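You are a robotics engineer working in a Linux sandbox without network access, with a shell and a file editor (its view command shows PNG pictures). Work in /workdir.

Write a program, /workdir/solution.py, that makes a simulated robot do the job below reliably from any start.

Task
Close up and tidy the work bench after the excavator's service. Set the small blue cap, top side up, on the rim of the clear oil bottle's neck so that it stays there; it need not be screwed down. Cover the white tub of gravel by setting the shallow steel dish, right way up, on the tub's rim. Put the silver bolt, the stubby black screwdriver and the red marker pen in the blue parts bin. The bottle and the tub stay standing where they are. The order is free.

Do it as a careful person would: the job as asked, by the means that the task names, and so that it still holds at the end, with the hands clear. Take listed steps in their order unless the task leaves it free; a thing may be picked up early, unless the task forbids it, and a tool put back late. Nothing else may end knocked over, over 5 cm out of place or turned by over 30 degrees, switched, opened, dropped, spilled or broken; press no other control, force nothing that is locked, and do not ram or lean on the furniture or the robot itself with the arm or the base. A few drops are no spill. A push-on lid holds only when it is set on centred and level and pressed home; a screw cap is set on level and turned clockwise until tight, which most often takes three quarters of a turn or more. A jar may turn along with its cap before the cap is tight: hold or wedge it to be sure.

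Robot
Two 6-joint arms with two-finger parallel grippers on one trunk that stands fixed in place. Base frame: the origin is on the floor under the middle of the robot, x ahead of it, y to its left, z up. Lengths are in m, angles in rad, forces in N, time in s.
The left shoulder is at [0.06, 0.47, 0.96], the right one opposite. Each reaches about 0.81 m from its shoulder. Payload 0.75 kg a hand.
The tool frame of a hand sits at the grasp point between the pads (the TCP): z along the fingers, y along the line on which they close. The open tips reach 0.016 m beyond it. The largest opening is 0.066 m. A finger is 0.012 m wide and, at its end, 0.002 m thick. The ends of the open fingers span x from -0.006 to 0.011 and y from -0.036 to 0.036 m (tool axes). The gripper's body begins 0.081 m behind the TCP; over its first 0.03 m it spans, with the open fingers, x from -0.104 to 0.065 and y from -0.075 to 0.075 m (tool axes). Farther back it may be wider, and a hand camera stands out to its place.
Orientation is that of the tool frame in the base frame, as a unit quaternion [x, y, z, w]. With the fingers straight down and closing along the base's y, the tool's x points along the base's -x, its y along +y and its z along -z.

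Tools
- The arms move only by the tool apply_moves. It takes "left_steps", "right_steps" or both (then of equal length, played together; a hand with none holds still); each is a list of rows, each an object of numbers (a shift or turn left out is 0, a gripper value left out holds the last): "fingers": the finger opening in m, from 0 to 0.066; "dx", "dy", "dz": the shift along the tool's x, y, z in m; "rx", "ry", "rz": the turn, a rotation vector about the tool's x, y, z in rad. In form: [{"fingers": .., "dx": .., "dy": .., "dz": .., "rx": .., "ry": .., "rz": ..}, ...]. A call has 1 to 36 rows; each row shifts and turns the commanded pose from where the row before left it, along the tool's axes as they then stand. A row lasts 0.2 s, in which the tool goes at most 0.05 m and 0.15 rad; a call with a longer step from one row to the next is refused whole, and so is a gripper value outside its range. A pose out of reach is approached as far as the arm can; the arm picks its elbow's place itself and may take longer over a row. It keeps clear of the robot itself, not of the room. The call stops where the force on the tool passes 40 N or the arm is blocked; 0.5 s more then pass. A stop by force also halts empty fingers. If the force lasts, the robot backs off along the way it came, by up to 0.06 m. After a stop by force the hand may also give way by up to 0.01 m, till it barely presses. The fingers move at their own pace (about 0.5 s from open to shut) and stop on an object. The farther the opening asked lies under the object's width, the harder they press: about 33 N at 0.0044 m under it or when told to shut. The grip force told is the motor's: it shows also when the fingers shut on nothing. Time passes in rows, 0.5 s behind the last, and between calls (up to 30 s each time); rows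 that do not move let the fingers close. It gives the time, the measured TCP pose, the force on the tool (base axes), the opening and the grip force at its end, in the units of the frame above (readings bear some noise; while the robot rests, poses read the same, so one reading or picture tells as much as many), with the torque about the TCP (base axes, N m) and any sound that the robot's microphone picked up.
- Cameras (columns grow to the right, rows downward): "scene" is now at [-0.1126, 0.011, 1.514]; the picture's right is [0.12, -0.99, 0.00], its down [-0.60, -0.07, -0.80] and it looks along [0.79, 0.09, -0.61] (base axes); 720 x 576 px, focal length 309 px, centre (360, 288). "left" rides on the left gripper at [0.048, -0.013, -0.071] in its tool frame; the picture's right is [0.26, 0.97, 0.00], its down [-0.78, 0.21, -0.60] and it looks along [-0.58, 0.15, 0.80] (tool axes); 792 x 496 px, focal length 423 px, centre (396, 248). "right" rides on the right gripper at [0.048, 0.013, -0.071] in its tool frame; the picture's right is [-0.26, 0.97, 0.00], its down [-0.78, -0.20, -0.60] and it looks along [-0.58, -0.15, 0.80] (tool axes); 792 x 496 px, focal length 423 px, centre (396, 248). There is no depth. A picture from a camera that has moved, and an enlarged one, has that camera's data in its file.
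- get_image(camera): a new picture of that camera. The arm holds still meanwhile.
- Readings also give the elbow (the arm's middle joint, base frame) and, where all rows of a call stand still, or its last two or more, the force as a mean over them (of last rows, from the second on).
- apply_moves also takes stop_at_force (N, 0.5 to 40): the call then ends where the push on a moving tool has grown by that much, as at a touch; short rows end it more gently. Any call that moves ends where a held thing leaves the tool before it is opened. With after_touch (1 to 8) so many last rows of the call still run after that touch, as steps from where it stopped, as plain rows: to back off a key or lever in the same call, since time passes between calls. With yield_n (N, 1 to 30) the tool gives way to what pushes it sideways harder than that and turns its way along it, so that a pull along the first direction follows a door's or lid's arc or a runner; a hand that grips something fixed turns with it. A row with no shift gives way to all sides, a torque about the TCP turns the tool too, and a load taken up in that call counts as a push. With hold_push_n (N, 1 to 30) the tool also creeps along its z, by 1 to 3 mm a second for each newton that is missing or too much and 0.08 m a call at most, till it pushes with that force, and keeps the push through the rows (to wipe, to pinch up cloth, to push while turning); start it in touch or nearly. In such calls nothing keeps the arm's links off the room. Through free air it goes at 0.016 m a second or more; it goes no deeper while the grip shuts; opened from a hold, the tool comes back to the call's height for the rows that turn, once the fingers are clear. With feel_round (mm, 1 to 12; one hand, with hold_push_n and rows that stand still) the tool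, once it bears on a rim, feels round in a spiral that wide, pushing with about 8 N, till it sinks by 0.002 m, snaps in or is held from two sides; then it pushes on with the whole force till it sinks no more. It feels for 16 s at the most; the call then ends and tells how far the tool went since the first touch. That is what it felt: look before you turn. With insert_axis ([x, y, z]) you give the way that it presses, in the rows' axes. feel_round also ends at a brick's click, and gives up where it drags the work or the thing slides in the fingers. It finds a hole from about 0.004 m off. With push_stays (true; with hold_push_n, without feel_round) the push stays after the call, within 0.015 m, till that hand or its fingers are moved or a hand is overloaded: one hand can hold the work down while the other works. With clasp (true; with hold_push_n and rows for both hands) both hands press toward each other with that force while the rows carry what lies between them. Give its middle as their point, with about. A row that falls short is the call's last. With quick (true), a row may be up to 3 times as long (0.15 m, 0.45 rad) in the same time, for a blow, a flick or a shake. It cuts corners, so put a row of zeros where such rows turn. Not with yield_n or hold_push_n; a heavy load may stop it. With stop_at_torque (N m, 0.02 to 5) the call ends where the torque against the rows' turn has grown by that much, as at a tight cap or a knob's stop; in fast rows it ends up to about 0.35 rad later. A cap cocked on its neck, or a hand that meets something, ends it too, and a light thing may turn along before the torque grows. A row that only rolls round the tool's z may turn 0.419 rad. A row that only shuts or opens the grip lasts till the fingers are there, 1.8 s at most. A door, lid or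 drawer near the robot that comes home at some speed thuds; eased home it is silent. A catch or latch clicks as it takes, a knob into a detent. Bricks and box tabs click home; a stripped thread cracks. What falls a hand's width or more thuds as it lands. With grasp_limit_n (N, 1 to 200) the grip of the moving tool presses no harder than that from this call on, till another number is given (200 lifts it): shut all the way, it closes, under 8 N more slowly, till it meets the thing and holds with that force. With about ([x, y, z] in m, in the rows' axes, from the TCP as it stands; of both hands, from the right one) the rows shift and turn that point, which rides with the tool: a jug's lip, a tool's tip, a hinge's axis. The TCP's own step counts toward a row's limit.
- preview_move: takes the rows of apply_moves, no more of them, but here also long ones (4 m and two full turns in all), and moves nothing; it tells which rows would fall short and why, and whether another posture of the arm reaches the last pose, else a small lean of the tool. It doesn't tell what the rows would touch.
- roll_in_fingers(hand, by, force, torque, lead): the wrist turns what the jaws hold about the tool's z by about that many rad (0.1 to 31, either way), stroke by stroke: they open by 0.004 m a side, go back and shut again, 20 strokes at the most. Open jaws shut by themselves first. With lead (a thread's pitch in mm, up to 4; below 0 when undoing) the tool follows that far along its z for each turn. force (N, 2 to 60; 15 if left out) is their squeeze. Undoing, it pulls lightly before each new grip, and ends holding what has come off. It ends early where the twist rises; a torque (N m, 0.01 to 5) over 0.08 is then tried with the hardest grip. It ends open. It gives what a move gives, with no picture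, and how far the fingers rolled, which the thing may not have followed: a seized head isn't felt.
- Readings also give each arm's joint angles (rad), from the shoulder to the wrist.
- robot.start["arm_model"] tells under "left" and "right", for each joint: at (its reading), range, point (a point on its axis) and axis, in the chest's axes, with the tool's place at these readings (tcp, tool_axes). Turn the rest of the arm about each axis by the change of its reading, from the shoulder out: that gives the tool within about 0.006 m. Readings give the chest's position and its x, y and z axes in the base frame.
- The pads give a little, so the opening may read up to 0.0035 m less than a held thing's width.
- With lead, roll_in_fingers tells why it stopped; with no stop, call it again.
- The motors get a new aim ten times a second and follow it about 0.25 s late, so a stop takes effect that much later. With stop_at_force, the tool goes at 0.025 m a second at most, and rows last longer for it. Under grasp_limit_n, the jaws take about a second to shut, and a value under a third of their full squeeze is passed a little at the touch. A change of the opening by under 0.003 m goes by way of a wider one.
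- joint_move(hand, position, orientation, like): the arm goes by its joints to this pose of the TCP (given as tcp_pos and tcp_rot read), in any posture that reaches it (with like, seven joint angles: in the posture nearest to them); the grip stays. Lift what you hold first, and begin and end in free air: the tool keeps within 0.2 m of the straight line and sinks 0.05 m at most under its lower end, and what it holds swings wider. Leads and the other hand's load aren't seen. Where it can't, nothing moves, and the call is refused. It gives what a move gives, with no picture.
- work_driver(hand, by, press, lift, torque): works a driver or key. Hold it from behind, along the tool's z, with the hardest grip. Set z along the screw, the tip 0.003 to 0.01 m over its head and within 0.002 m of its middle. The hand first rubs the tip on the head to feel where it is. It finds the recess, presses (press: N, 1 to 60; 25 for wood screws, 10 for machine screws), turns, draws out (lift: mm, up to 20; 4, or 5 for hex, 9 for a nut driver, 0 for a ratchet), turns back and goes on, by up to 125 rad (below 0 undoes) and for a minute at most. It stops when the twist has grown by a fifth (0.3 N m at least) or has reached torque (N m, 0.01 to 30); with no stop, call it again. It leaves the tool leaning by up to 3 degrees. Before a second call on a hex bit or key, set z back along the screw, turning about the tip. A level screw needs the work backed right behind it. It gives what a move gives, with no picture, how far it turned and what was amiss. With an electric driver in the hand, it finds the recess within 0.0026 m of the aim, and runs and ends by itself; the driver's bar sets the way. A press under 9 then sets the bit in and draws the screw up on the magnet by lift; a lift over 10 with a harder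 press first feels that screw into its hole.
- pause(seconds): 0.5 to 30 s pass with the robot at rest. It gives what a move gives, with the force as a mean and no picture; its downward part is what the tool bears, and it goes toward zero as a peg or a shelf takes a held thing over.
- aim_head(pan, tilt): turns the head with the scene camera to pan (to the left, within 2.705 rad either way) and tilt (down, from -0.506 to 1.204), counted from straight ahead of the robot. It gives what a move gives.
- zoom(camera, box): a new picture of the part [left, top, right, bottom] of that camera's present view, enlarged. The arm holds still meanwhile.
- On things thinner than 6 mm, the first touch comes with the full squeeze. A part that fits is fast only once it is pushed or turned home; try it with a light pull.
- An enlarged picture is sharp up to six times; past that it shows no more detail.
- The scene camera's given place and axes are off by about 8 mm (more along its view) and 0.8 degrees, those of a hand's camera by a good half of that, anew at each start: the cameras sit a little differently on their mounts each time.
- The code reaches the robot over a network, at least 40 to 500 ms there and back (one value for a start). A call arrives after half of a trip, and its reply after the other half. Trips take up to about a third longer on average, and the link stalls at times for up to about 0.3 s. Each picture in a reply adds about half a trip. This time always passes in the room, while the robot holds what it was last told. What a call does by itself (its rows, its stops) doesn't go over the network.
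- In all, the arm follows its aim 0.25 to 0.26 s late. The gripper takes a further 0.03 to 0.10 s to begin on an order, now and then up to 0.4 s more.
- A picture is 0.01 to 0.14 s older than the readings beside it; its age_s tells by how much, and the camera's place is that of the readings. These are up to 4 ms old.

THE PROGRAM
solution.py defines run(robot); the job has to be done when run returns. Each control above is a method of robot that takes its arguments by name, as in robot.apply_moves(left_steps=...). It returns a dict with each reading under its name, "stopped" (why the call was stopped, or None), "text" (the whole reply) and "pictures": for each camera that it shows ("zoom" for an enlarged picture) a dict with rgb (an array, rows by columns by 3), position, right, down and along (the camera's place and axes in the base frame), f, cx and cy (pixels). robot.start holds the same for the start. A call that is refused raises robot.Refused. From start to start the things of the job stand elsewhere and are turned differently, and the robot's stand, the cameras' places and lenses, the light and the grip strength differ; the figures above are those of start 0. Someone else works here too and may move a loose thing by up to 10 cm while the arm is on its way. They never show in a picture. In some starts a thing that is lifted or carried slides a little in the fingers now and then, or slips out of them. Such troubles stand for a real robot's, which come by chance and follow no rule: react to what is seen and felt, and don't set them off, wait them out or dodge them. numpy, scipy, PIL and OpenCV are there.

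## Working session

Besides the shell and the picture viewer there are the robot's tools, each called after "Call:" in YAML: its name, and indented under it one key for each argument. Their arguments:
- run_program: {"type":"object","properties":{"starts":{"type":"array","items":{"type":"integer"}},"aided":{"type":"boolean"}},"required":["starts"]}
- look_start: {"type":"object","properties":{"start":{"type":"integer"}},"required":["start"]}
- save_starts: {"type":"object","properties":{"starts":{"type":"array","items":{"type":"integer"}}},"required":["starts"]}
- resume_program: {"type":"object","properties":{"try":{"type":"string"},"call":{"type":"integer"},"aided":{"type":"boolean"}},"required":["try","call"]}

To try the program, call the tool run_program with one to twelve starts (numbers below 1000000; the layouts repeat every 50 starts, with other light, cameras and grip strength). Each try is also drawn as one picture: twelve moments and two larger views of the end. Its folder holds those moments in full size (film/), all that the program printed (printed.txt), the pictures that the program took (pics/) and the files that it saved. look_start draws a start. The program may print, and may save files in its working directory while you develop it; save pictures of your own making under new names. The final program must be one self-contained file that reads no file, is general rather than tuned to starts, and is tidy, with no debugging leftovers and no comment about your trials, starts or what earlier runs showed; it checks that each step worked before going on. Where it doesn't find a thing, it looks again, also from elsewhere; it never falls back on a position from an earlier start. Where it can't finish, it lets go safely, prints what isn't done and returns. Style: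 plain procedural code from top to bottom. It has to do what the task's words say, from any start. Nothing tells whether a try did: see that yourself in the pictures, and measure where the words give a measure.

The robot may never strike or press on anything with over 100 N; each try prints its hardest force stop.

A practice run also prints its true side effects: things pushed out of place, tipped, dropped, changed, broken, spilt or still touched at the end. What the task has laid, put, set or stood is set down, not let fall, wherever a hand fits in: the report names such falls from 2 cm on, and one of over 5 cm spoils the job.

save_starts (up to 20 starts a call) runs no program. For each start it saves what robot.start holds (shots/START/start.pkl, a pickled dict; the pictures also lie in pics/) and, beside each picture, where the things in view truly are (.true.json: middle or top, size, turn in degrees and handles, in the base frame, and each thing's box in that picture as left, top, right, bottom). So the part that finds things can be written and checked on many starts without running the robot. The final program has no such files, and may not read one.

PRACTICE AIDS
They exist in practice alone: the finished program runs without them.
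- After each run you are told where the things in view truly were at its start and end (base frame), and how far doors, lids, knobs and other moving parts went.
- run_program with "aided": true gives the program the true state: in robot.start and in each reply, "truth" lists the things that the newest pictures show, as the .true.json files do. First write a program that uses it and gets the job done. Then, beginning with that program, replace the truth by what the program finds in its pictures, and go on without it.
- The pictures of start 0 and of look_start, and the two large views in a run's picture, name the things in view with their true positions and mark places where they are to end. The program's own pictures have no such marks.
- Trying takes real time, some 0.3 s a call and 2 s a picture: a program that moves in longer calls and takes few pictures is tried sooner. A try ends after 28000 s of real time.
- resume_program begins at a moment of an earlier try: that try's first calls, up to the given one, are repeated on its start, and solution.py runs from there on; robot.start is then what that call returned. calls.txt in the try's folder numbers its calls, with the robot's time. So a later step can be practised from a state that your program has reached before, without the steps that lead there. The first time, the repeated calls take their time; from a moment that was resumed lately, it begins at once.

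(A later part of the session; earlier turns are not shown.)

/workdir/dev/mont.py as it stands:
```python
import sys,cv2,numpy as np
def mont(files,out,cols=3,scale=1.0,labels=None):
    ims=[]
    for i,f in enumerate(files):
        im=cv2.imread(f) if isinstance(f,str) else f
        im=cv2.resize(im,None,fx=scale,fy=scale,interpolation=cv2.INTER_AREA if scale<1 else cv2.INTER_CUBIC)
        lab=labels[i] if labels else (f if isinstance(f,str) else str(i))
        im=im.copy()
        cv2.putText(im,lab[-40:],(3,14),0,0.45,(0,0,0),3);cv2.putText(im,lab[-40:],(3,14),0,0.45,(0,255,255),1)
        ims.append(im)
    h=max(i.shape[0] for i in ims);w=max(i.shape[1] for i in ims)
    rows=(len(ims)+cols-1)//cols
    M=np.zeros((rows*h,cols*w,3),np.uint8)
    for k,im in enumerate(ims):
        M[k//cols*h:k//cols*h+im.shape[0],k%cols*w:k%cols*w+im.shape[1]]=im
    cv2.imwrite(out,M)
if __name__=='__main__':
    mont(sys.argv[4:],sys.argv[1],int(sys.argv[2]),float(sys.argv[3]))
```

```bash
cd /workdir && cat runs/011_start3/printed.txt; cat dev/lib.py dev/jt.py dev/pics.py dev/sub.py
```

```text
    42 find bin 1 None err [ 3.9 -3.6  0.5] yaw -0 tilt 0/0 0.80/1.00/0.7* | 0.72/1.00/0.7* | 0.47/1.00/0.7
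    42 find tub 1 None err [ 2.  -4.  -0.5] yaw 0 tilt 0/0 0.79/1.00/1.0* | 0.37/1.00/0.6 | 0.29/1.00/0.3
    42 find bottle 1 None err [ 0.8 -4.6  0. ] yaw 0 tilt 0/0 0.79/1.00/0.9* | 0.79/1.00/0.9* | 0.64/1.00/0.9*
    42 find dish 1 None err [ 2.8 -3.7  0. ] yaw 0 tilt 0/0 0.70/1.00/0.5* | 0.33/1.00/0.2 | 0.33/1.00/0.3
    42 find marker 1 None NOT FOUND T[marker 0.428 0.427 0.909 yaw -103 tilt 0 @42] 0.88/0.73/1.0 | 0.63/0.95/1.0 | 0.40/1.00/0.2
    42 find marker 10 left err [ 6.6 -2.7  0. ] yaw -1 tilt 0/0 0.79/1.00/0.9* | 0.58/0.94/0.7 | 0.57/1.00/0.9
    42 find screwdriver 1 None err [ 2.8 -2.9 -2.2] yaw -3 tilt 9/0 0.74/1.00/1.0* | 0.54/1.00/1.0 | 0.39/1.00/0.3
    42 find bolt 1 None err [ 0.6 -2.7 -2.5] yaw 1 tilt 0/0 0.72/1.00/1.0* | 0.58/1.00/1.0* | 0.48/1.00/1.0
    42 find cap 1 None err [-0.1 -4.3  0. ] yaw 0 tilt 0/0 0.80/1.00/0.9* | 0.26/1.00/0.0 | 0.26/1.00/0.0
    42 survey [] missing [] cpu 42 t 69.7
PLAN 42 marker left bin 2.9 [ 0.53 -0.46 -0.42  0.42  0.01  0.02 -0.    2.17  0.24  0.13  0.    0.  ] T[marker 0.428 0.427 0.909 yaw -103 tilt 0 @42]
    46 expect marker left sc 0.82 sh 0.56 there err [ 7.8 -2.5  0. ] yaw -1 tilt 0/0
    52 aim [0.1 0.1] above 6.4
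    53 expect marker left sc 0.83 sh 0.47 there err [ 7.2 -2.4  0. ] yaw -0 tilt 0/0
    57 lower left -1.2 T[marker 0.428 0.427 0.909 yaw -103 tilt 0 @57] 
    60 load marker False sc 0.54 sh 0.21 err [ 7.1 -1.8 -0.3] yaw -0 tilt 1/4 gap 0.0157 [18.2  0.  11.4]
    60 placing [ 0.025 -0.002  2.168  0.231  0.126  0.002] fall 10
    64 load marker True sc 0.71 sh 0.25 err [ 4.5 -4.7 -0.4] yaw -1 tilt 53/51 gap 0.0157 [18.1  0.2 11.4]
    64 expect bin left sc 0.86 sh 0.41 there err [-0.9 -4.   0.5] yaw 0 tilt 0/0
    64 placing [ 0.026  0.003 -0.953  0.214  0.135  0.002] fall 11
    67 load marker False sc 0.62 sh 0.20 err [ 4.7 -0.6  0.3] yaw -1 tilt 15/17 gap 0.0157 [18.1  0.2 11.4]
    67 expect bin left sc 0.92 sh 0.00 hidden err [ 6.4 -2.9  0.5] yaw 0 tilt 0/0
    68 load marker False sc 0.70 sh 0.10 err [ 4.5 -0.5 -0.3] yaw -1 tilt 15/17 gap 0.0157 [18.1  0.2 11.4]
    72 aim [-0.2 -0.8] above 6.3
    75 lower left -1.3 T[marker 0.407 0.247 0.921 yaw -50 tilt 17 @75] T[bin 0.388 0.248 0.962 yaw 94 tilt 0 @75]
    77 let go T[marker 0.408 0.248 0.913 yaw -51 tilt 18 @77] T[bin 0.388 0.248 0.962 yaw 94 tilt 0 @77]
    81 expect bin left sc 0.85 sh 0.70 there err [ 2.6 -3.1  0.5] yaw 0 tilt 0/0
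    81 find marker 1 left err [ 4.8 -1.3  0. ] yaw -0 tilt 0/18 0.78/1.00/0.0* | 0.62/0.86/0.1 | 0.54/1.00/0.0
    90 survey ['marker'] missing [] cpu 57 t 183.4
PLAN 90 screwdriver left bin 1.5 [-0.52  0.12 -0.1   0.5  -0.03 -0.05 -0.01  1.56  0.32  0.14  0.01  0.  ] T[screwdriver 0.365 0.046 0.916 yaw 59 tilt 0 @90]
    94 expect screwdriver left sc 0.85 sh 0.52 there err [ 4.8 -1.4 -1. ] yaw -2 tilt 3/0
    96 expect screwdriver left sc 0.82 sh 0.65 there err [ 4.3 -1.6 -1.7] yaw -1 tilt 6/0
    98 aim [-0.  -0.3] above 3.8
    99 expect screwdriver left sc 0.68 sh 0.55 there err [ 3.9 -1.  -1.3] yaw -1 tilt 4/0
   101 lower left -1.3 T[screwdriver 0.365 0.046 0.916 yaw 59 tilt 0 @101] 
   104 load screwdriver True sc 0.89 sh 0.42 err [ 3.8 -2.2 -3.6] yaw -1 tilt 8/2 gap 0.0337 [28.4  0.7 16.4]
   104 placing [-0.029 -0.001  1.703  0.034 -0.018  0.002] fall 2
   107 load screwdriver True sc 0.78 sh 0.42 err [ 3.6 -2.2 -2.4] yaw 2 tilt 27/30 gap 0.0337 [28.8  0.4 15.1]
   107 expect bin left sc 0.90 sh 0.19 hidden err [ 2.9 -3.4  0.5] yaw -0 tilt 0/0
   107 find bin 1 left NOT FOUND T[bin 0.388 0.248 0.962 yaw 94 tilt 0 @107] 0.68/0.30/0.0 | 0.64/0.31/0.0 | 0.64/0.31/0.0
Trying again: the bin is not where it was.
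   108 placing [-0.039 -0.014  1.496  0.153  0.255  0.002] fall 6
   110 load screwdriver True sc 0.83 sh 0.42 err [ 8.  -1.6 -1.2] yaw -1 tilt 29/34 gap 0.0337 [28.8  1.5 15.1]
   110 expect bin left sc 0.79 sh 0.44 there err [ 1.3 -3.8  0.5] yaw 1 tilt 0/0
   110 placing [-0.027 -0.005  1.727  0.006 -0.004  0.003] fall 3
   112 load screwdriver True sc 0.87 sh 0.42 err [ 5.6 -1.9 -2.4] yaw -2 tilt 19/12 gap 0.0337 [28.8  1.5 15.1]
   112 expect bin left sc 0.84 sh 0.23 hidden err [ 3.  -2.8  0.5] yaw 0 tilt 0/0
   114 load screwdriver True sc 0.82 sh 0.44 err [ 5.1 -4.3 -4.2] yaw -1 tilt 2/7 gap 0.0335 [26.3  2.  17.1]
   118 aim [ 0.2 -0.5] above 4.8
   122 lower left -1.3 T[screwdriver 0.357 0.240 0.925 yaw 104 tilt 10 @122] T[bin 0.388 0.248 0.962 yaw 94 tilt 0 @122]
   124 let go T[screwdriver 0.354 0.242 0.920 yaw 104 tilt 0 @124] T[bin 0.388 0.248 0.962 yaw 94 tilt 0 @124]
   128 expect bin left sc 0.89 sh 0.49 there err [ 2.5 -4.1  0.5] yaw -0 tilt 0/0
   128 find marker 1 left err [ 5.5 -1.5  0. ] yaw -0 tilt 0/18 0.83/0.85/0.1* | 0.65/0.87/0.0* | 0.57/0.92/0.0
   128 find screwdriver 1 left err [ 5.5 -2.8 -1.2] yaw -1 tilt 6/0 0.87/1.00/0.0* | 0.47/1.00/0.0 | 0.43/1.00/0.0
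   137 survey ['marker', 'screwdriver'] missing [] cpu 75 t 265.3
PLAN 137 bolt left bin 1.8 [-0.25  0.51 -0.07  0.01 -0.    0.06  0.03 -1.81  0.06  0.07  0.    0.  ] T[bolt 0.304 -0.029 0.909 yaw 178 tilt 0 @137]
   141 expect bolt left sc 0.77 sh 1.00 there err [ 1.1 -2.7 -2.5] yaw 1 tilt 0/0
   147 aim [ 1.2 -0. ] above 10.2
   148 expect bolt left sc 0.73 sh 0.97 there err [ 0.9 -2.9 -2.5] yaw 0 tilt 0/0
   149 lower left 9.9 T[bolt 0.304 -0.029 0.909 yaw 178 tilt 0 @149] 
Starting over: the fingers do not get down round the bolt.
   150 let go T[bolt 0.304 -0.029 0.909 yaw 178 tilt 0 @150] T[bin 0.388 0.248 0.962 yaw 94 tilt 0 @150]
   160 survey ['marker', 'screwdriver'] missing [] cpu 81 t 297.9
PLAN 160 bolt left bin 1.8 [-0.25  0.51 -0.07  0.01 -0.    0.06  0.03 -1.81  0.06  0.07  0.    0.  ] T[bolt 0.304 -0.029 0.909 yaw 178 tilt 0 @160]
   163 expect bolt left sc 0.79 sh 1.00 there err [ 1.1 -2.7 -2.5] yaw 1 tilt 0/0
   165 aim [0.2 0.8] above 7.8
   166 expect bolt left sc 0.71 sh 1.00 there err [ 1.1 -2.5 -2.5] yaw 1 tilt 0/0
   168 lower left 6.9 T[bolt 0.304 -0.029 0.909 yaw 178 tilt 0 @168] 
Starting over: the fingers do not get down round the bolt.
   169 let go T[bolt 0.304 -0.029 0.909 yaw 178 tilt 0 @169] T[bin 0.388 0.248 0.962 yaw 94 tilt 0 @169]
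   180 survey ['marker', 'screwdriver'] missing [] cpu 86 t 325.4
PLAN 180 bolt left bin 1.8 [-0.28  0.6  -0.06  0.15 -0.    0.06  0.03 -1.8   0.07  0.07  0.    0.  ] T[bolt 0.304 -0.029 0.909 yaw 178 tilt 0 @180]
   183 expect bolt left sc 0.78 sh 1.00 there err [ 1.1 -2.9 -2.5] yaw 1 tilt 0/0
   190 aim [-0.1  0.4] above -0.1
   191 expect bolt left sc 0.69 sh 1.00 there err [ 1.1 -2.7 -2.5] yaw 1 tilt 0/0
   191 lower left -0.1 T[bolt 0.304 -0.029 0.909 yaw 178 tilt 0 @191] 
   194 load bolt True sc 0.70 sh 0.55 err [ 2.6 -2.4 -5.2] yaw 0 tilt 5/0 gap 0.0084 [ 3.4  0.8 19.4]
   194 placing [ 0.068  0.024 -1.574  0.166  0.039  0.009] fall 11
   196 load bolt False sc 0.54 sh 0.57 err [ 8.6 -5.3 -4.4] yaw 3 tilt 28/33 gap 0.0084 [ 3.4  0.8 19.4]
   196 expect bin left sc 0.86 sh 0.61 there err [ 0.5 -3.9  0.5] yaw -0 tilt 0/0
   196 placing [ 0.068  0.024 -1.576  0.166  0.039  0.009] fall 11
   198 load bolt True sc 0.65 sh 0.58 err [ 7.5 -3.8 -5.7] yaw 5 tilt 8/12 gap 0.0084 [ 3.3  0.2 20.1]
   198 expect bin left sc 0.92 sh 0.07 hidden err [ 3.5 -6.   0.5] yaw -0 tilt 0/0
   200 load bolt True sc 0.70 sh 0.52 err [  7.3   7.8 -18.3] yaw 10 tilt 38/11 gap 0.0084 [-11.8   2.2  32.5]
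   !! call 202 stopped in row 3 (left hand): the force on the tool passed its limit at 45 N (the readings are from after the stop); the commanded pose is now the measured one []
Trying again: the left arm was stopped: stopped in row 3 (left hand): the force on the tool passed its limit at 45 N (the readings are from after the stop); the commanded pose is now the measured one.
   203 placing [ 0.071  0.011  1.59  -0.175  0.252  0.002] fall 8
   206 load bolt True sc 0.65 sh 0.64 err [  9.7 -10.5  -5.2] yaw -30 tilt 51/27 gap 0.0084 [-10.1   3.5  16.1]
   206 expect bin left sc 0.42 sh 0.40 GONE err [  2.1 -34.1   0.5] yaw -1 tilt 0/0
   206 find bin 1 left NOT FOUND T[bin 0.385 0.275 0.962 yaw 93 tilt 0 @206] 0.65/0.22/0.7 | 0.52/0.38/0.3 | 0.50/0.39/0.3
Trying again: the bin is not where it was.
   207 placing [ 0.066  0.004  1.56  -0.121  0.703  0.002] fall 20
   210 load bolt True sc 0.64 sh 0.57 err [  4.9 -10.1   3.8] yaw -45 tilt 65/23 gap 0.0085 [-8.9  2.1  4.7]
   210 expect bin left sc 0.24 sh 0.57 GONE err [  2.4 -38.4   0.5] yaw -1 tilt 0/0
   210 find bin 1 left NOT FOUND T[bin 0.385 0.275 0.962 yaw 93 tilt 0 @210] 0.80/0.15/0.0 | 0.78/0.15/0.0 | 0.50/0.38/0.3
Trying again: the bin is not where it was.
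   211 placing [ 0.014 -0.011 -1.749 -0.125  0.788  0.013] fall 33
   213 load bolt False sc 0.55 sh 0.55 err [3.3 3.4 1.2] yaw 46 tilt 64/38 gap 0.0085 [-8.9  2.1  4.7]
   213 expect bin left sc 0.42 sh 0.38 GONE err [  0.1 -26.8   0.5] yaw -4 tilt 0/0
   213 find bin 1 left err [ 0.2 -3.4  0.5] yaw -0 tilt 0/0 0.75/0.48/1.0* | 0.74/0.42/1.0* | 0.54/0.52/0.2
   213 placing [ 0.024 -0.006 -1.873 -0.225  0.8    0.014] fall 34
   215 load bolt True sc 0.58 sh 0.53 err [ 3.6 15.1  3.8] yaw 93 tilt 88/36 gap 0.0085 [-19.4   2.3  -3.2]
   215 expect bin left sc 0.76 sh 0.35 there err [ 1.6 -2.9  0.5] yaw -1 tilt 0/0
   215 placing [ 0.021  0.027  1.338 -0.201  0.8    0.008] fall 28
   217 load bolt True sc 0.62 sh 0.53 err [ 11.9  -6.8 -14. ] yaw -20 tilt 41/56 gap 0.0085 [-17.6   4.4  14.6]
   217 expect bin left sc 0.91 sh 0.07 hidden err [ 1.4 -0.8  0.5] yaw 1 tilt 0/0
   218 miss 15
   219 load bolt False sc 0.50 sh 0.50 err [ 11.6  -5.4 -14.5] yaw -15 tilt 37/59 gap 0.0085 [-17.6   4.4  14.6]
   !! call 221 stopped in row 3 (left hand): the force on the tool passed its limit at 45 N (the readings are from after the stop); the commanded pose is now the measured one []
Trying again: the left arm was stopped: stopped in row 3 (left hand): the force on the tool passed its limit at 45 N (the readings are from after the stop); the commanded pose is now the measured one.
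Trying again: no way to set the bolt down as it is held.
Trying again: no way to set the bolt down as it is held.
Trying again: no way to set the bolt down as it is held.
Starting over: there is no place for the bolt.
   227 let go T[bolt 0.454 0.278 0.909 yaw 175 tilt 172 @227] T[bin 0.373 0.277 0.962 yaw 91 tilt 0 @227]
   236 find bolt 1 None NOT FOUND T[bolt 0.454 0.278 0.909 yaw 175 tilt 172 @236] 0.44/1.00/0.1 | 0.43/1.00/0.0 | 0.43/1.00/0.0
   236 find bolt 0  NOT FOUND T[bolt 0.454 0.278 0.909 yaw 175 tilt 172 @236] 
   236 survey ['marker', 'screwdriver'] missing ['bolt'] cpu 122 t 443.6
   239 expect bin left sc 0.89 sh 0.76 there err [ 3.4 -3.2  0.5] yaw -0 tilt 0/0
   239 find marker 1 left err [ 5.1 -1.2  0. ] yaw -1 tilt 0/18 0.83/1.00/0.1* | 0.62/0.95/0.1 | 0.59/1.00/0.1
   239 find screwdriver 1 left err [ 5.6 -1.9  1.1] yaw -0 tilt 2/0 0.84/0.93/0.1* | 0.83/0.86/0.0* | 0.44/0.94/0.0
   239 find bolt 1 left err [ 4.1 -2.8  1.5] yaw -1 tilt 0/172 0.62/1.00/0.0* | 0.62/1.00/0.0* | 0.58/1.00/0.0*
PLAN 241 dish right tub 0.6 [ 0.53 -0.57 -0.35  0.16  0.    0.    0.   -0.33  0.    0.    0.    0.  ] T[dish 0.520 0.060 0.921 yaw -90 tilt 0 @241]
   245 expect dish right sc 0.60 sh 0.53 there err [ 3.2 -7.2  0. ] yaw 0 tilt 0/0
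   252 aim [0.5 0.1] above 10.9
   253 expect dish right sc 0.60 sh 0.49 there err [ 2.5 -3.3  0. ] yaw 0 tilt 0/0
   254 lower left 12.2 T[dish 0.520 0.060 0.921 yaw -90 tilt 0 @254] 
Starting over: the fingers do not get down round the dish.
   255 let go T[dish 0.520 0.060 0.921 yaw -90 tilt 0 @255] T[tub 0.493 -0.106 0.943 yaw -25 tilt 0 @255]
   266 survey ['marker', 'screwdriver', 'bolt'] missing [] cpu 132 t 493.3
PLAN 266 dish right tub 0.6 [ 0.53 -0.24 -0.36  0.86  0.    0.    0.   -0.33  0.    0.    0.    0.  ] T[dish 0.520 0.060 0.921 yaw -90 tilt 0 @266]
   269 expect dish right sc 0.61 sh 0.53 there err [ 3.5 -7.3  0. ] yaw 0 tilt 0/0
   271 aim [-0.2  0.3] above 6.6
   272 expect dish right sc 0.59 sh 0.50 there err [ 3.  -3.3  0. ] yaw 0 tilt 0/0
   274 lower left -1.5 T[dish 0.520 0.060 0.921 yaw -90 tilt 0 @274] 
   277 load dish True sc 0.74 sh 0.27 err [ 2.3 -7.5  2.3] yaw 0 tilt 1/0 gap 0.0039 [ 16.6 -54.5  46.4]
   281 load dish True sc 0.75 sh 0.27 err [-2.  -6.4  2.7] yaw 0 tilt 1/0 gap 0.0039 [ 16.6 -54.1  46.1]
   281 expect tub right sc 0.78 sh 0.86 there err [ 1.3 -5.3 -0.5] yaw 0 tilt 0/0
   284 load dish True sc 0.73 sh 0.28 err [-0.6 -7.4  1.5] yaw 0 tilt 1/1 gap 0.0039 [ 17.2 -53.7  47.2]
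   285 aim [-0.2 -0.5] above 10.6
   287 lower left 31.3 T[dish 0.495 -0.105 1.012 yaw -108 tilt 2 @287] T[tub 0.493 -0.106 0.943 yaw -25 tilt 0 @287]
Trying again: the dish does not come to rest where it should.
   291 load dish True sc 0.77 sh 0.28 err [-2.6 -5.   4. ] yaw 0 tilt 3/4 gap 0.0039 [ 16.8 -53.7  45.8]
   291 expect tub right sc 0.74 sh 0.87 there err [ 1.4 -4.5 -0.5] yaw 0 tilt 0/0
   294 load dish True sc 0.77 sh 0.28 err [-0.5 -8.5  1.9] yaw 0 tilt 1/1 gap 0.0039 [ 17.7 -53.4  46.8]
   296 aim [0.2 0.1] above 7.3
   299 lower left 16.7 T[dish 0.495 -0.098 0.997 yaw -111 tilt 1 @299] T[tub 0.493 -0.106 0.942 yaw -25 tilt 0 @299]
   301 let go T[dish 0.495 -0.098 0.996 yaw -111 tilt 0 @301] T[tub 0.493 -0.106 0.943 yaw -25 tilt 0 @301]
   306 on rim dish err [ 4.5 -3.6 -0.6] yaw 0 tilt 1/0 True T[dish 0.495 -0.098 0.996 yaw -111 tilt 0 @306] T[tub 0.493 -0.106 0.943 yaw -25 tilt 0 @306]
   315 expect tub None sc 0.86 sh 0.30 hidden err [ 2.4 -4.3 -0.5] yaw 0 tilt 0/0
   315 survey ['marker', 'screwdriver', 'bolt', 'dish'] missing [] cpu 144 t 569.9
PLAN 315 cap right bottle 0.2 [ 0.04 -0.45 -0.25 -0.39  0.    0.    0.    0.21  0.    0.    0.    0.  ] T[cap 0.440 -0.400 0.908 yaw -90 tilt 0 @315]
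   318 expect cap right sc 0.76 sh 1.00 there err [ 0.4 -3.6  0. ] yaw 0 tilt 0/0
   320 aim [0.1 0.7] above 9.1
   321 expect cap right sc 0.78 sh 1.00 there err [ 0.4 -3.6  0. ] yaw 0 tilt 0/0
   324 lower left -1.1 T[cap 0.440 -0.400 0.908 yaw -90 tilt 0 @324] 
   327 load cap True sc 0.78 sh 1.00 err [-0.5 -3.7  0.9] yaw 0 tilt 1/1 gap 0.0322 [ 5.3  0.1 16.1]
   331 load cap True sc 0.72 sh 1.00 err [ 0.5 -4.2  1.2] yaw 0 tilt 8/8 gap 0.0322 [ 5.4  0.1 15.7]
   331 expect bottle right sc 0.83 sh 0.74 there err [ 0.9 -4.3  0. ] yaw 0 tilt 0/0
   333 load cap True sc 0.68 sh 1.00 err [-0.4 -5.   1.1] yaw 0 tilt 0/0 gap 0.0322 [ 5.4  0.1 15.7]
   334 aim [ 0.  -0.3] above 12.3
   335 load cap True sc 0.68 sh 1.00 err [ 0.3 -4.7  1.1] yaw 0 tilt 2/2 gap 0.0322 [ 5.4  0.1 15.7]
   335 neck sc 0.89 sh 0.57 [-0.6  0.   1.1]
   337 lower left 8.1 T[cap 0.530 -0.301 1.107 yaw -78 tilt 2 @337] T[bottle 0.532 -0.300 0.994 yaw 35 tilt 0 @337]
   339 aim [-0.   0.1] above 11.2
   340 load cap True sc 0.68 sh 1.00 err [ 0.6 -4.6  2. ] yaw 0 tilt 1/2 gap 0.0322 [ 5.4  0.1 15.7]
   340 neck sc 0.89 sh 0.57 [-0.6 -0.3  1.2]
   342 lower left 7.6 T[cap 0.529 -0.301 1.106 yaw -78 tilt 2 @342] T[bottle 0.532 -0.300 0.994 yaw 35 tilt 0 @342]
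   342 aim [-0.1 -0.3] above 10.6
   346 lower left 0.5 T[cap 0.533 -0.299 1.090 yaw -78 tilt 0 @346] T[bottle 0.532 -0.300 0.994 yaw 35 tilt 0 @346]
   348 let go T[cap 0.532 -0.300 1.086 yaw -78 tilt 0 @348] T[bottle 0.532 -0.300 0.994 yaw 35 tilt 0 @348]
   352 on rim cap err [ 1.1 -4.4  1.3] yaw 0 tilt 1/0 True T[cap 0.532 -0.300 1.086 yaw -78 tilt 0 @352] T[bottle 0.532 -0.300 0.994 yaw 35 tilt 0 @352]
   361 expect tub None sc 0.86 sh 0.30 hidden err [ 2.5 -4.2 -0.5] yaw 0 tilt 0/0
   361 survey ['marker', 'screwdriver', 'bolt', 'dish', 'cap'] missing [] cpu 156 t 632.9
All done.
import sys,pickle,glob,json,os,re
sys.path.insert(0,'/workdir/dev')
from mont import mont
src=''.join(open(f).read() for f in sorted(glob.glob('/workdir/parts/p*.py')))
exec(compile(src,'parts','exec'),globals())
np.set_printoptions(suppress=True,linewidth=200,precision=4)
def load(run):
    L=pickle.load(open(glob.glob(f'/workdir/runs/{run}'+('' if run.endswith('/') else '*/')+'log.pkl')[0],'rb'))
    out=[];last=None
    for name,kw,e in L:
        if 'left_tcp_pos' in e: last=e
        out.append((name,kw,e,last))
    return out
def rgb(p): return p['rgb'] if p['rgb'].ndim==3 else cv2.imdecode(p['rgb'],1)
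class Replay:
    def __init__(s,entries): s.e=list(entries)
    start=None
    def _next(s,**kw):
        e=s.e.pop(0)[2]
        return dict(e,pictures={c:dict(p,rgb=rgb(p)) for c,p in e['pictures'].items()})
    zoom=get_image=_next
def start_of(L):
    e=L[0][2]
    if e['pictures'].get('left') is None: e['pictures']=load('007')[0][2]['pictures']
    for p in e['pictures'].values(): p['rgb']=rgb(p)
    return e
def shot_at(S,L,k):
    S.robot=Replay([L[k]]); S.robot.start=start_of(L); S.reply=L[k][3]
    return hand_shot(S,L[k][1]['camera'])
def scene_at(S,L,k):
    S.robot=Replay(L[k:k+8]); return scene_shot(S)
def bgr(a): return np.ascontiguousarray(np.clip(a,0,255).astype('u1')[...,::-1])
TN={'lid':'cap','bottle of hydraulic oil':'bottle','steel parts dish':'dish','tub of model gravel':'tub','marker pen':'marker','parts bin':'bin','stubby screwdriver':'screwdriver','bolt':'bolt'}
def truth_things(ts):
    return {TN[t['name']]:standing(*t['centre'][:2],np.radians(t['yaw']-(90 if t['name']=='parts bin' else 0)),t['foot_top_z'][0]) for t in ts if t['name'] in TN}
def layout(n):
    ts=[]
    for f in glob.glob(f'/workdir/shots/{n}/pics/*.true.json'): ts+=json.load(open(f))['things']
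    return truth_things(ts)
def plot_layout(things,extra=None,sc=600):
    im=np.full((int(.65*sc),int(1.3*sc),3),255,'u1')
    px=lambda p:np.int32(np.c_[(0.68-p[:,1])*sc,(0.88-p[:,0])*sc])
    for h in HANDS:
        for r in (0.5,0.587,0.7): cv2.polylines(im,[px(heading(np.linspace(-1.6,1.6,60))*r+SHOULDER[h])],False,(220,220,220))
    for n,T in things.items():
        X,Y=np.meshgrid(np.arange(im.shape[1]),np.arange(im.shape[0]))
        P=np.stack([0.88-Y/sc,0.68-X/sc,0*X+T[2,3]+0.001],-1)
        im[np.min([beside(pr,T,P[...,:2]) for pr in PRISMS[n]],0)<=0.0005]=dict(bin=(200,0,0),marker=(0,0,255),screwdriver=(0,0,0),bolt=(0,150,0),cap=(255,100,0),dish=(150,150,150),tub=(200,220,200),bottle=(0,160,255))[n]
        if n=='bin': cv2.polylines(im,[px(carry(T,np.array([[.113,-.07,0],[.113,.07,0]])))],False,(255,200,100),5)
    return im
def dataset(run):
    """S with scene, and list of (k, tag, shot, truth things)"""
    d=glob.glob(f'/workdir/runs/{run}'+('' if run.endswith('/') else '*/')+'log.pkl')[0][:-8]; L=load(run)
    S=SimpleNamespace(calibration=pickle.load(open(d+('/cal2.pkl' if run=='007' else '/cal.pkl'),'rb')),ties=[],fingertips=[],things={})
    k0=[i for i,e in enumerate(L) if e[0]=='zoom'][0]
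    S.scene=scene_at(S,L,k0); out=[]; T={}
    for k,e in enumerate(L):
        T.update(truth_things(e[2].get('truth') or []))
        if k==k0+7: out.append((k,'scene',S.scene,dict(T)))
        if e[0]=='get_image': out.append((k,e[1].get('tag') or 'cal',shot_at(S,L,k),dict(T)))
    return S,out
RUNS=['009_start%d/'%n for n in range(4,16)]
def crop(S,shot,pts,size=200,pad=1.3):
    px=project(true_camera(S,shot),pts); c=(px.min(0)+px.max(0))/2; r=max(np.ptp(px,axis=0).max()*pad/2,20); s=size/2/r
    M=np.array([[s,0,size/2-c[0]*s],[0,s,size/2-c[1]*s]])
    return cv2.warpAffine(bgr(shot.rgb),M,(size,size),flags=cv2.INTER_CUBIC),M
def overlay(S,shot,name,pose,size=300,pad=1.4,pts=None,view=None):
    pts=carry(pose,surface_points(name) if pts is None else pts)
    im,M=crop(S,shot,pts,size,pad); cam=true_camera(S,shot); view=view or sight(S,shot)
    points,normals,offsets,prof=edge_profiles(view,name,pose,2*STEP[name])
    px=project(cam,carry(pose,points))@M[:,:2].T+M[:,2]
    for p,v in zip(px,prof[len(offsets)//2]):
        cv2.circle(im,tuple(np.int32(np.clip(p,-1e4,1e4)*8)),9,(255,0,255) if np.isnan(v) else (0,int(255*min(1,2*v)),int(255*min(1,2-2*v))),-1,cv2.LINE_AA,3)
    return im
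def yaw_of(T): return np.arctan2(T[1,0],T[0,0])
def perr(name,P,T):
    a=(yaw_of(P)-yaw_of(T)+np.pi)%(2*np.pi)-np.pi if name in RODS+('bin',) else 0
    return np.r_[1000*(P-T)[:2,3],np.degrees(a)]
exec(open('/workdir/dev/lib.py').read())
def commands(L,h):
    """k -> (commanded joints, read joints)"""
    S=SimpleNamespace(reply=L[0][2]); T=tool_at(h,read_joints(S,h)); out={}
    if length(T[:3,3]-[0.3,SHOULDER[h][1],1.158])<0.02: pass
    for k,(name,kw,e,last) in enumerate(L):
        if name=='apply_moves' and h+'_steps' in kw:
            for r in kw[h+'_steps']: T=T@frame([r.get(x,0) for x in('dx','dy','dz')],rotation([r.get(x,0) for x in('rx','ry','rz')]))
            S.reply=e; q=read_joints(S,h)
            if e['stopped'] and 'commanded pose is now' in e['stopped']: T=tool_at(h,q)
            out[k]=(solve_joints(h,T),q,len(kw[h+'_steps']))
    return out
if __name__=='__main__':
    L=load(sys.argv[1]); h=sys.argv[2]; a,b=int(sys.argv[3]),int(sys.argv[4]); prev=None
    for k,(c,q,n) in commands(L,h).items():
        if a<=k<=b: print(k,n,'dcmd',((c-prev[0])*1000).round(0).astype(int),'dq',((q-prev[1])*1000).round(0).astype(int),'lag',((q-c)*1000).round(0).astype(int),'z %.1f'%(tool_at(h,q)[2,3]*1000),'F',L[k][2][h+'_ft_force'])
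        prev=(c,q)
exec(open('/workdir/dev/lib.py').read())
L=load(sys.argv[1]); ks=[int(k) for k in sys.argv[2].split(',')]; sc=float(sys.argv[3]) if len(sys.argv)>3 else 0.6
mont([bgr(rgb(list(L[k][2]['pictures'].values())[0])) for k in ks],'/workdir/view/m.png',int(sys.argv[4]) if len(sys.argv)>4 else 3,sc,[f"{k} {L[k][1].get('tag')}" for k in ks])
def sub(p,a,b):
    p='/workdir/'+p; s=open(p).read(); assert a in s,(p,a); open(p,'w').write(s.replace(a,b))
def cut(p,a,b,new):
    p='/workdir/'+p; s=open(p).read(); i=s.index(a); j=s.index(b,i) if b else len(s); open(p,'w').write(s[:i]+new+s[j:])
```

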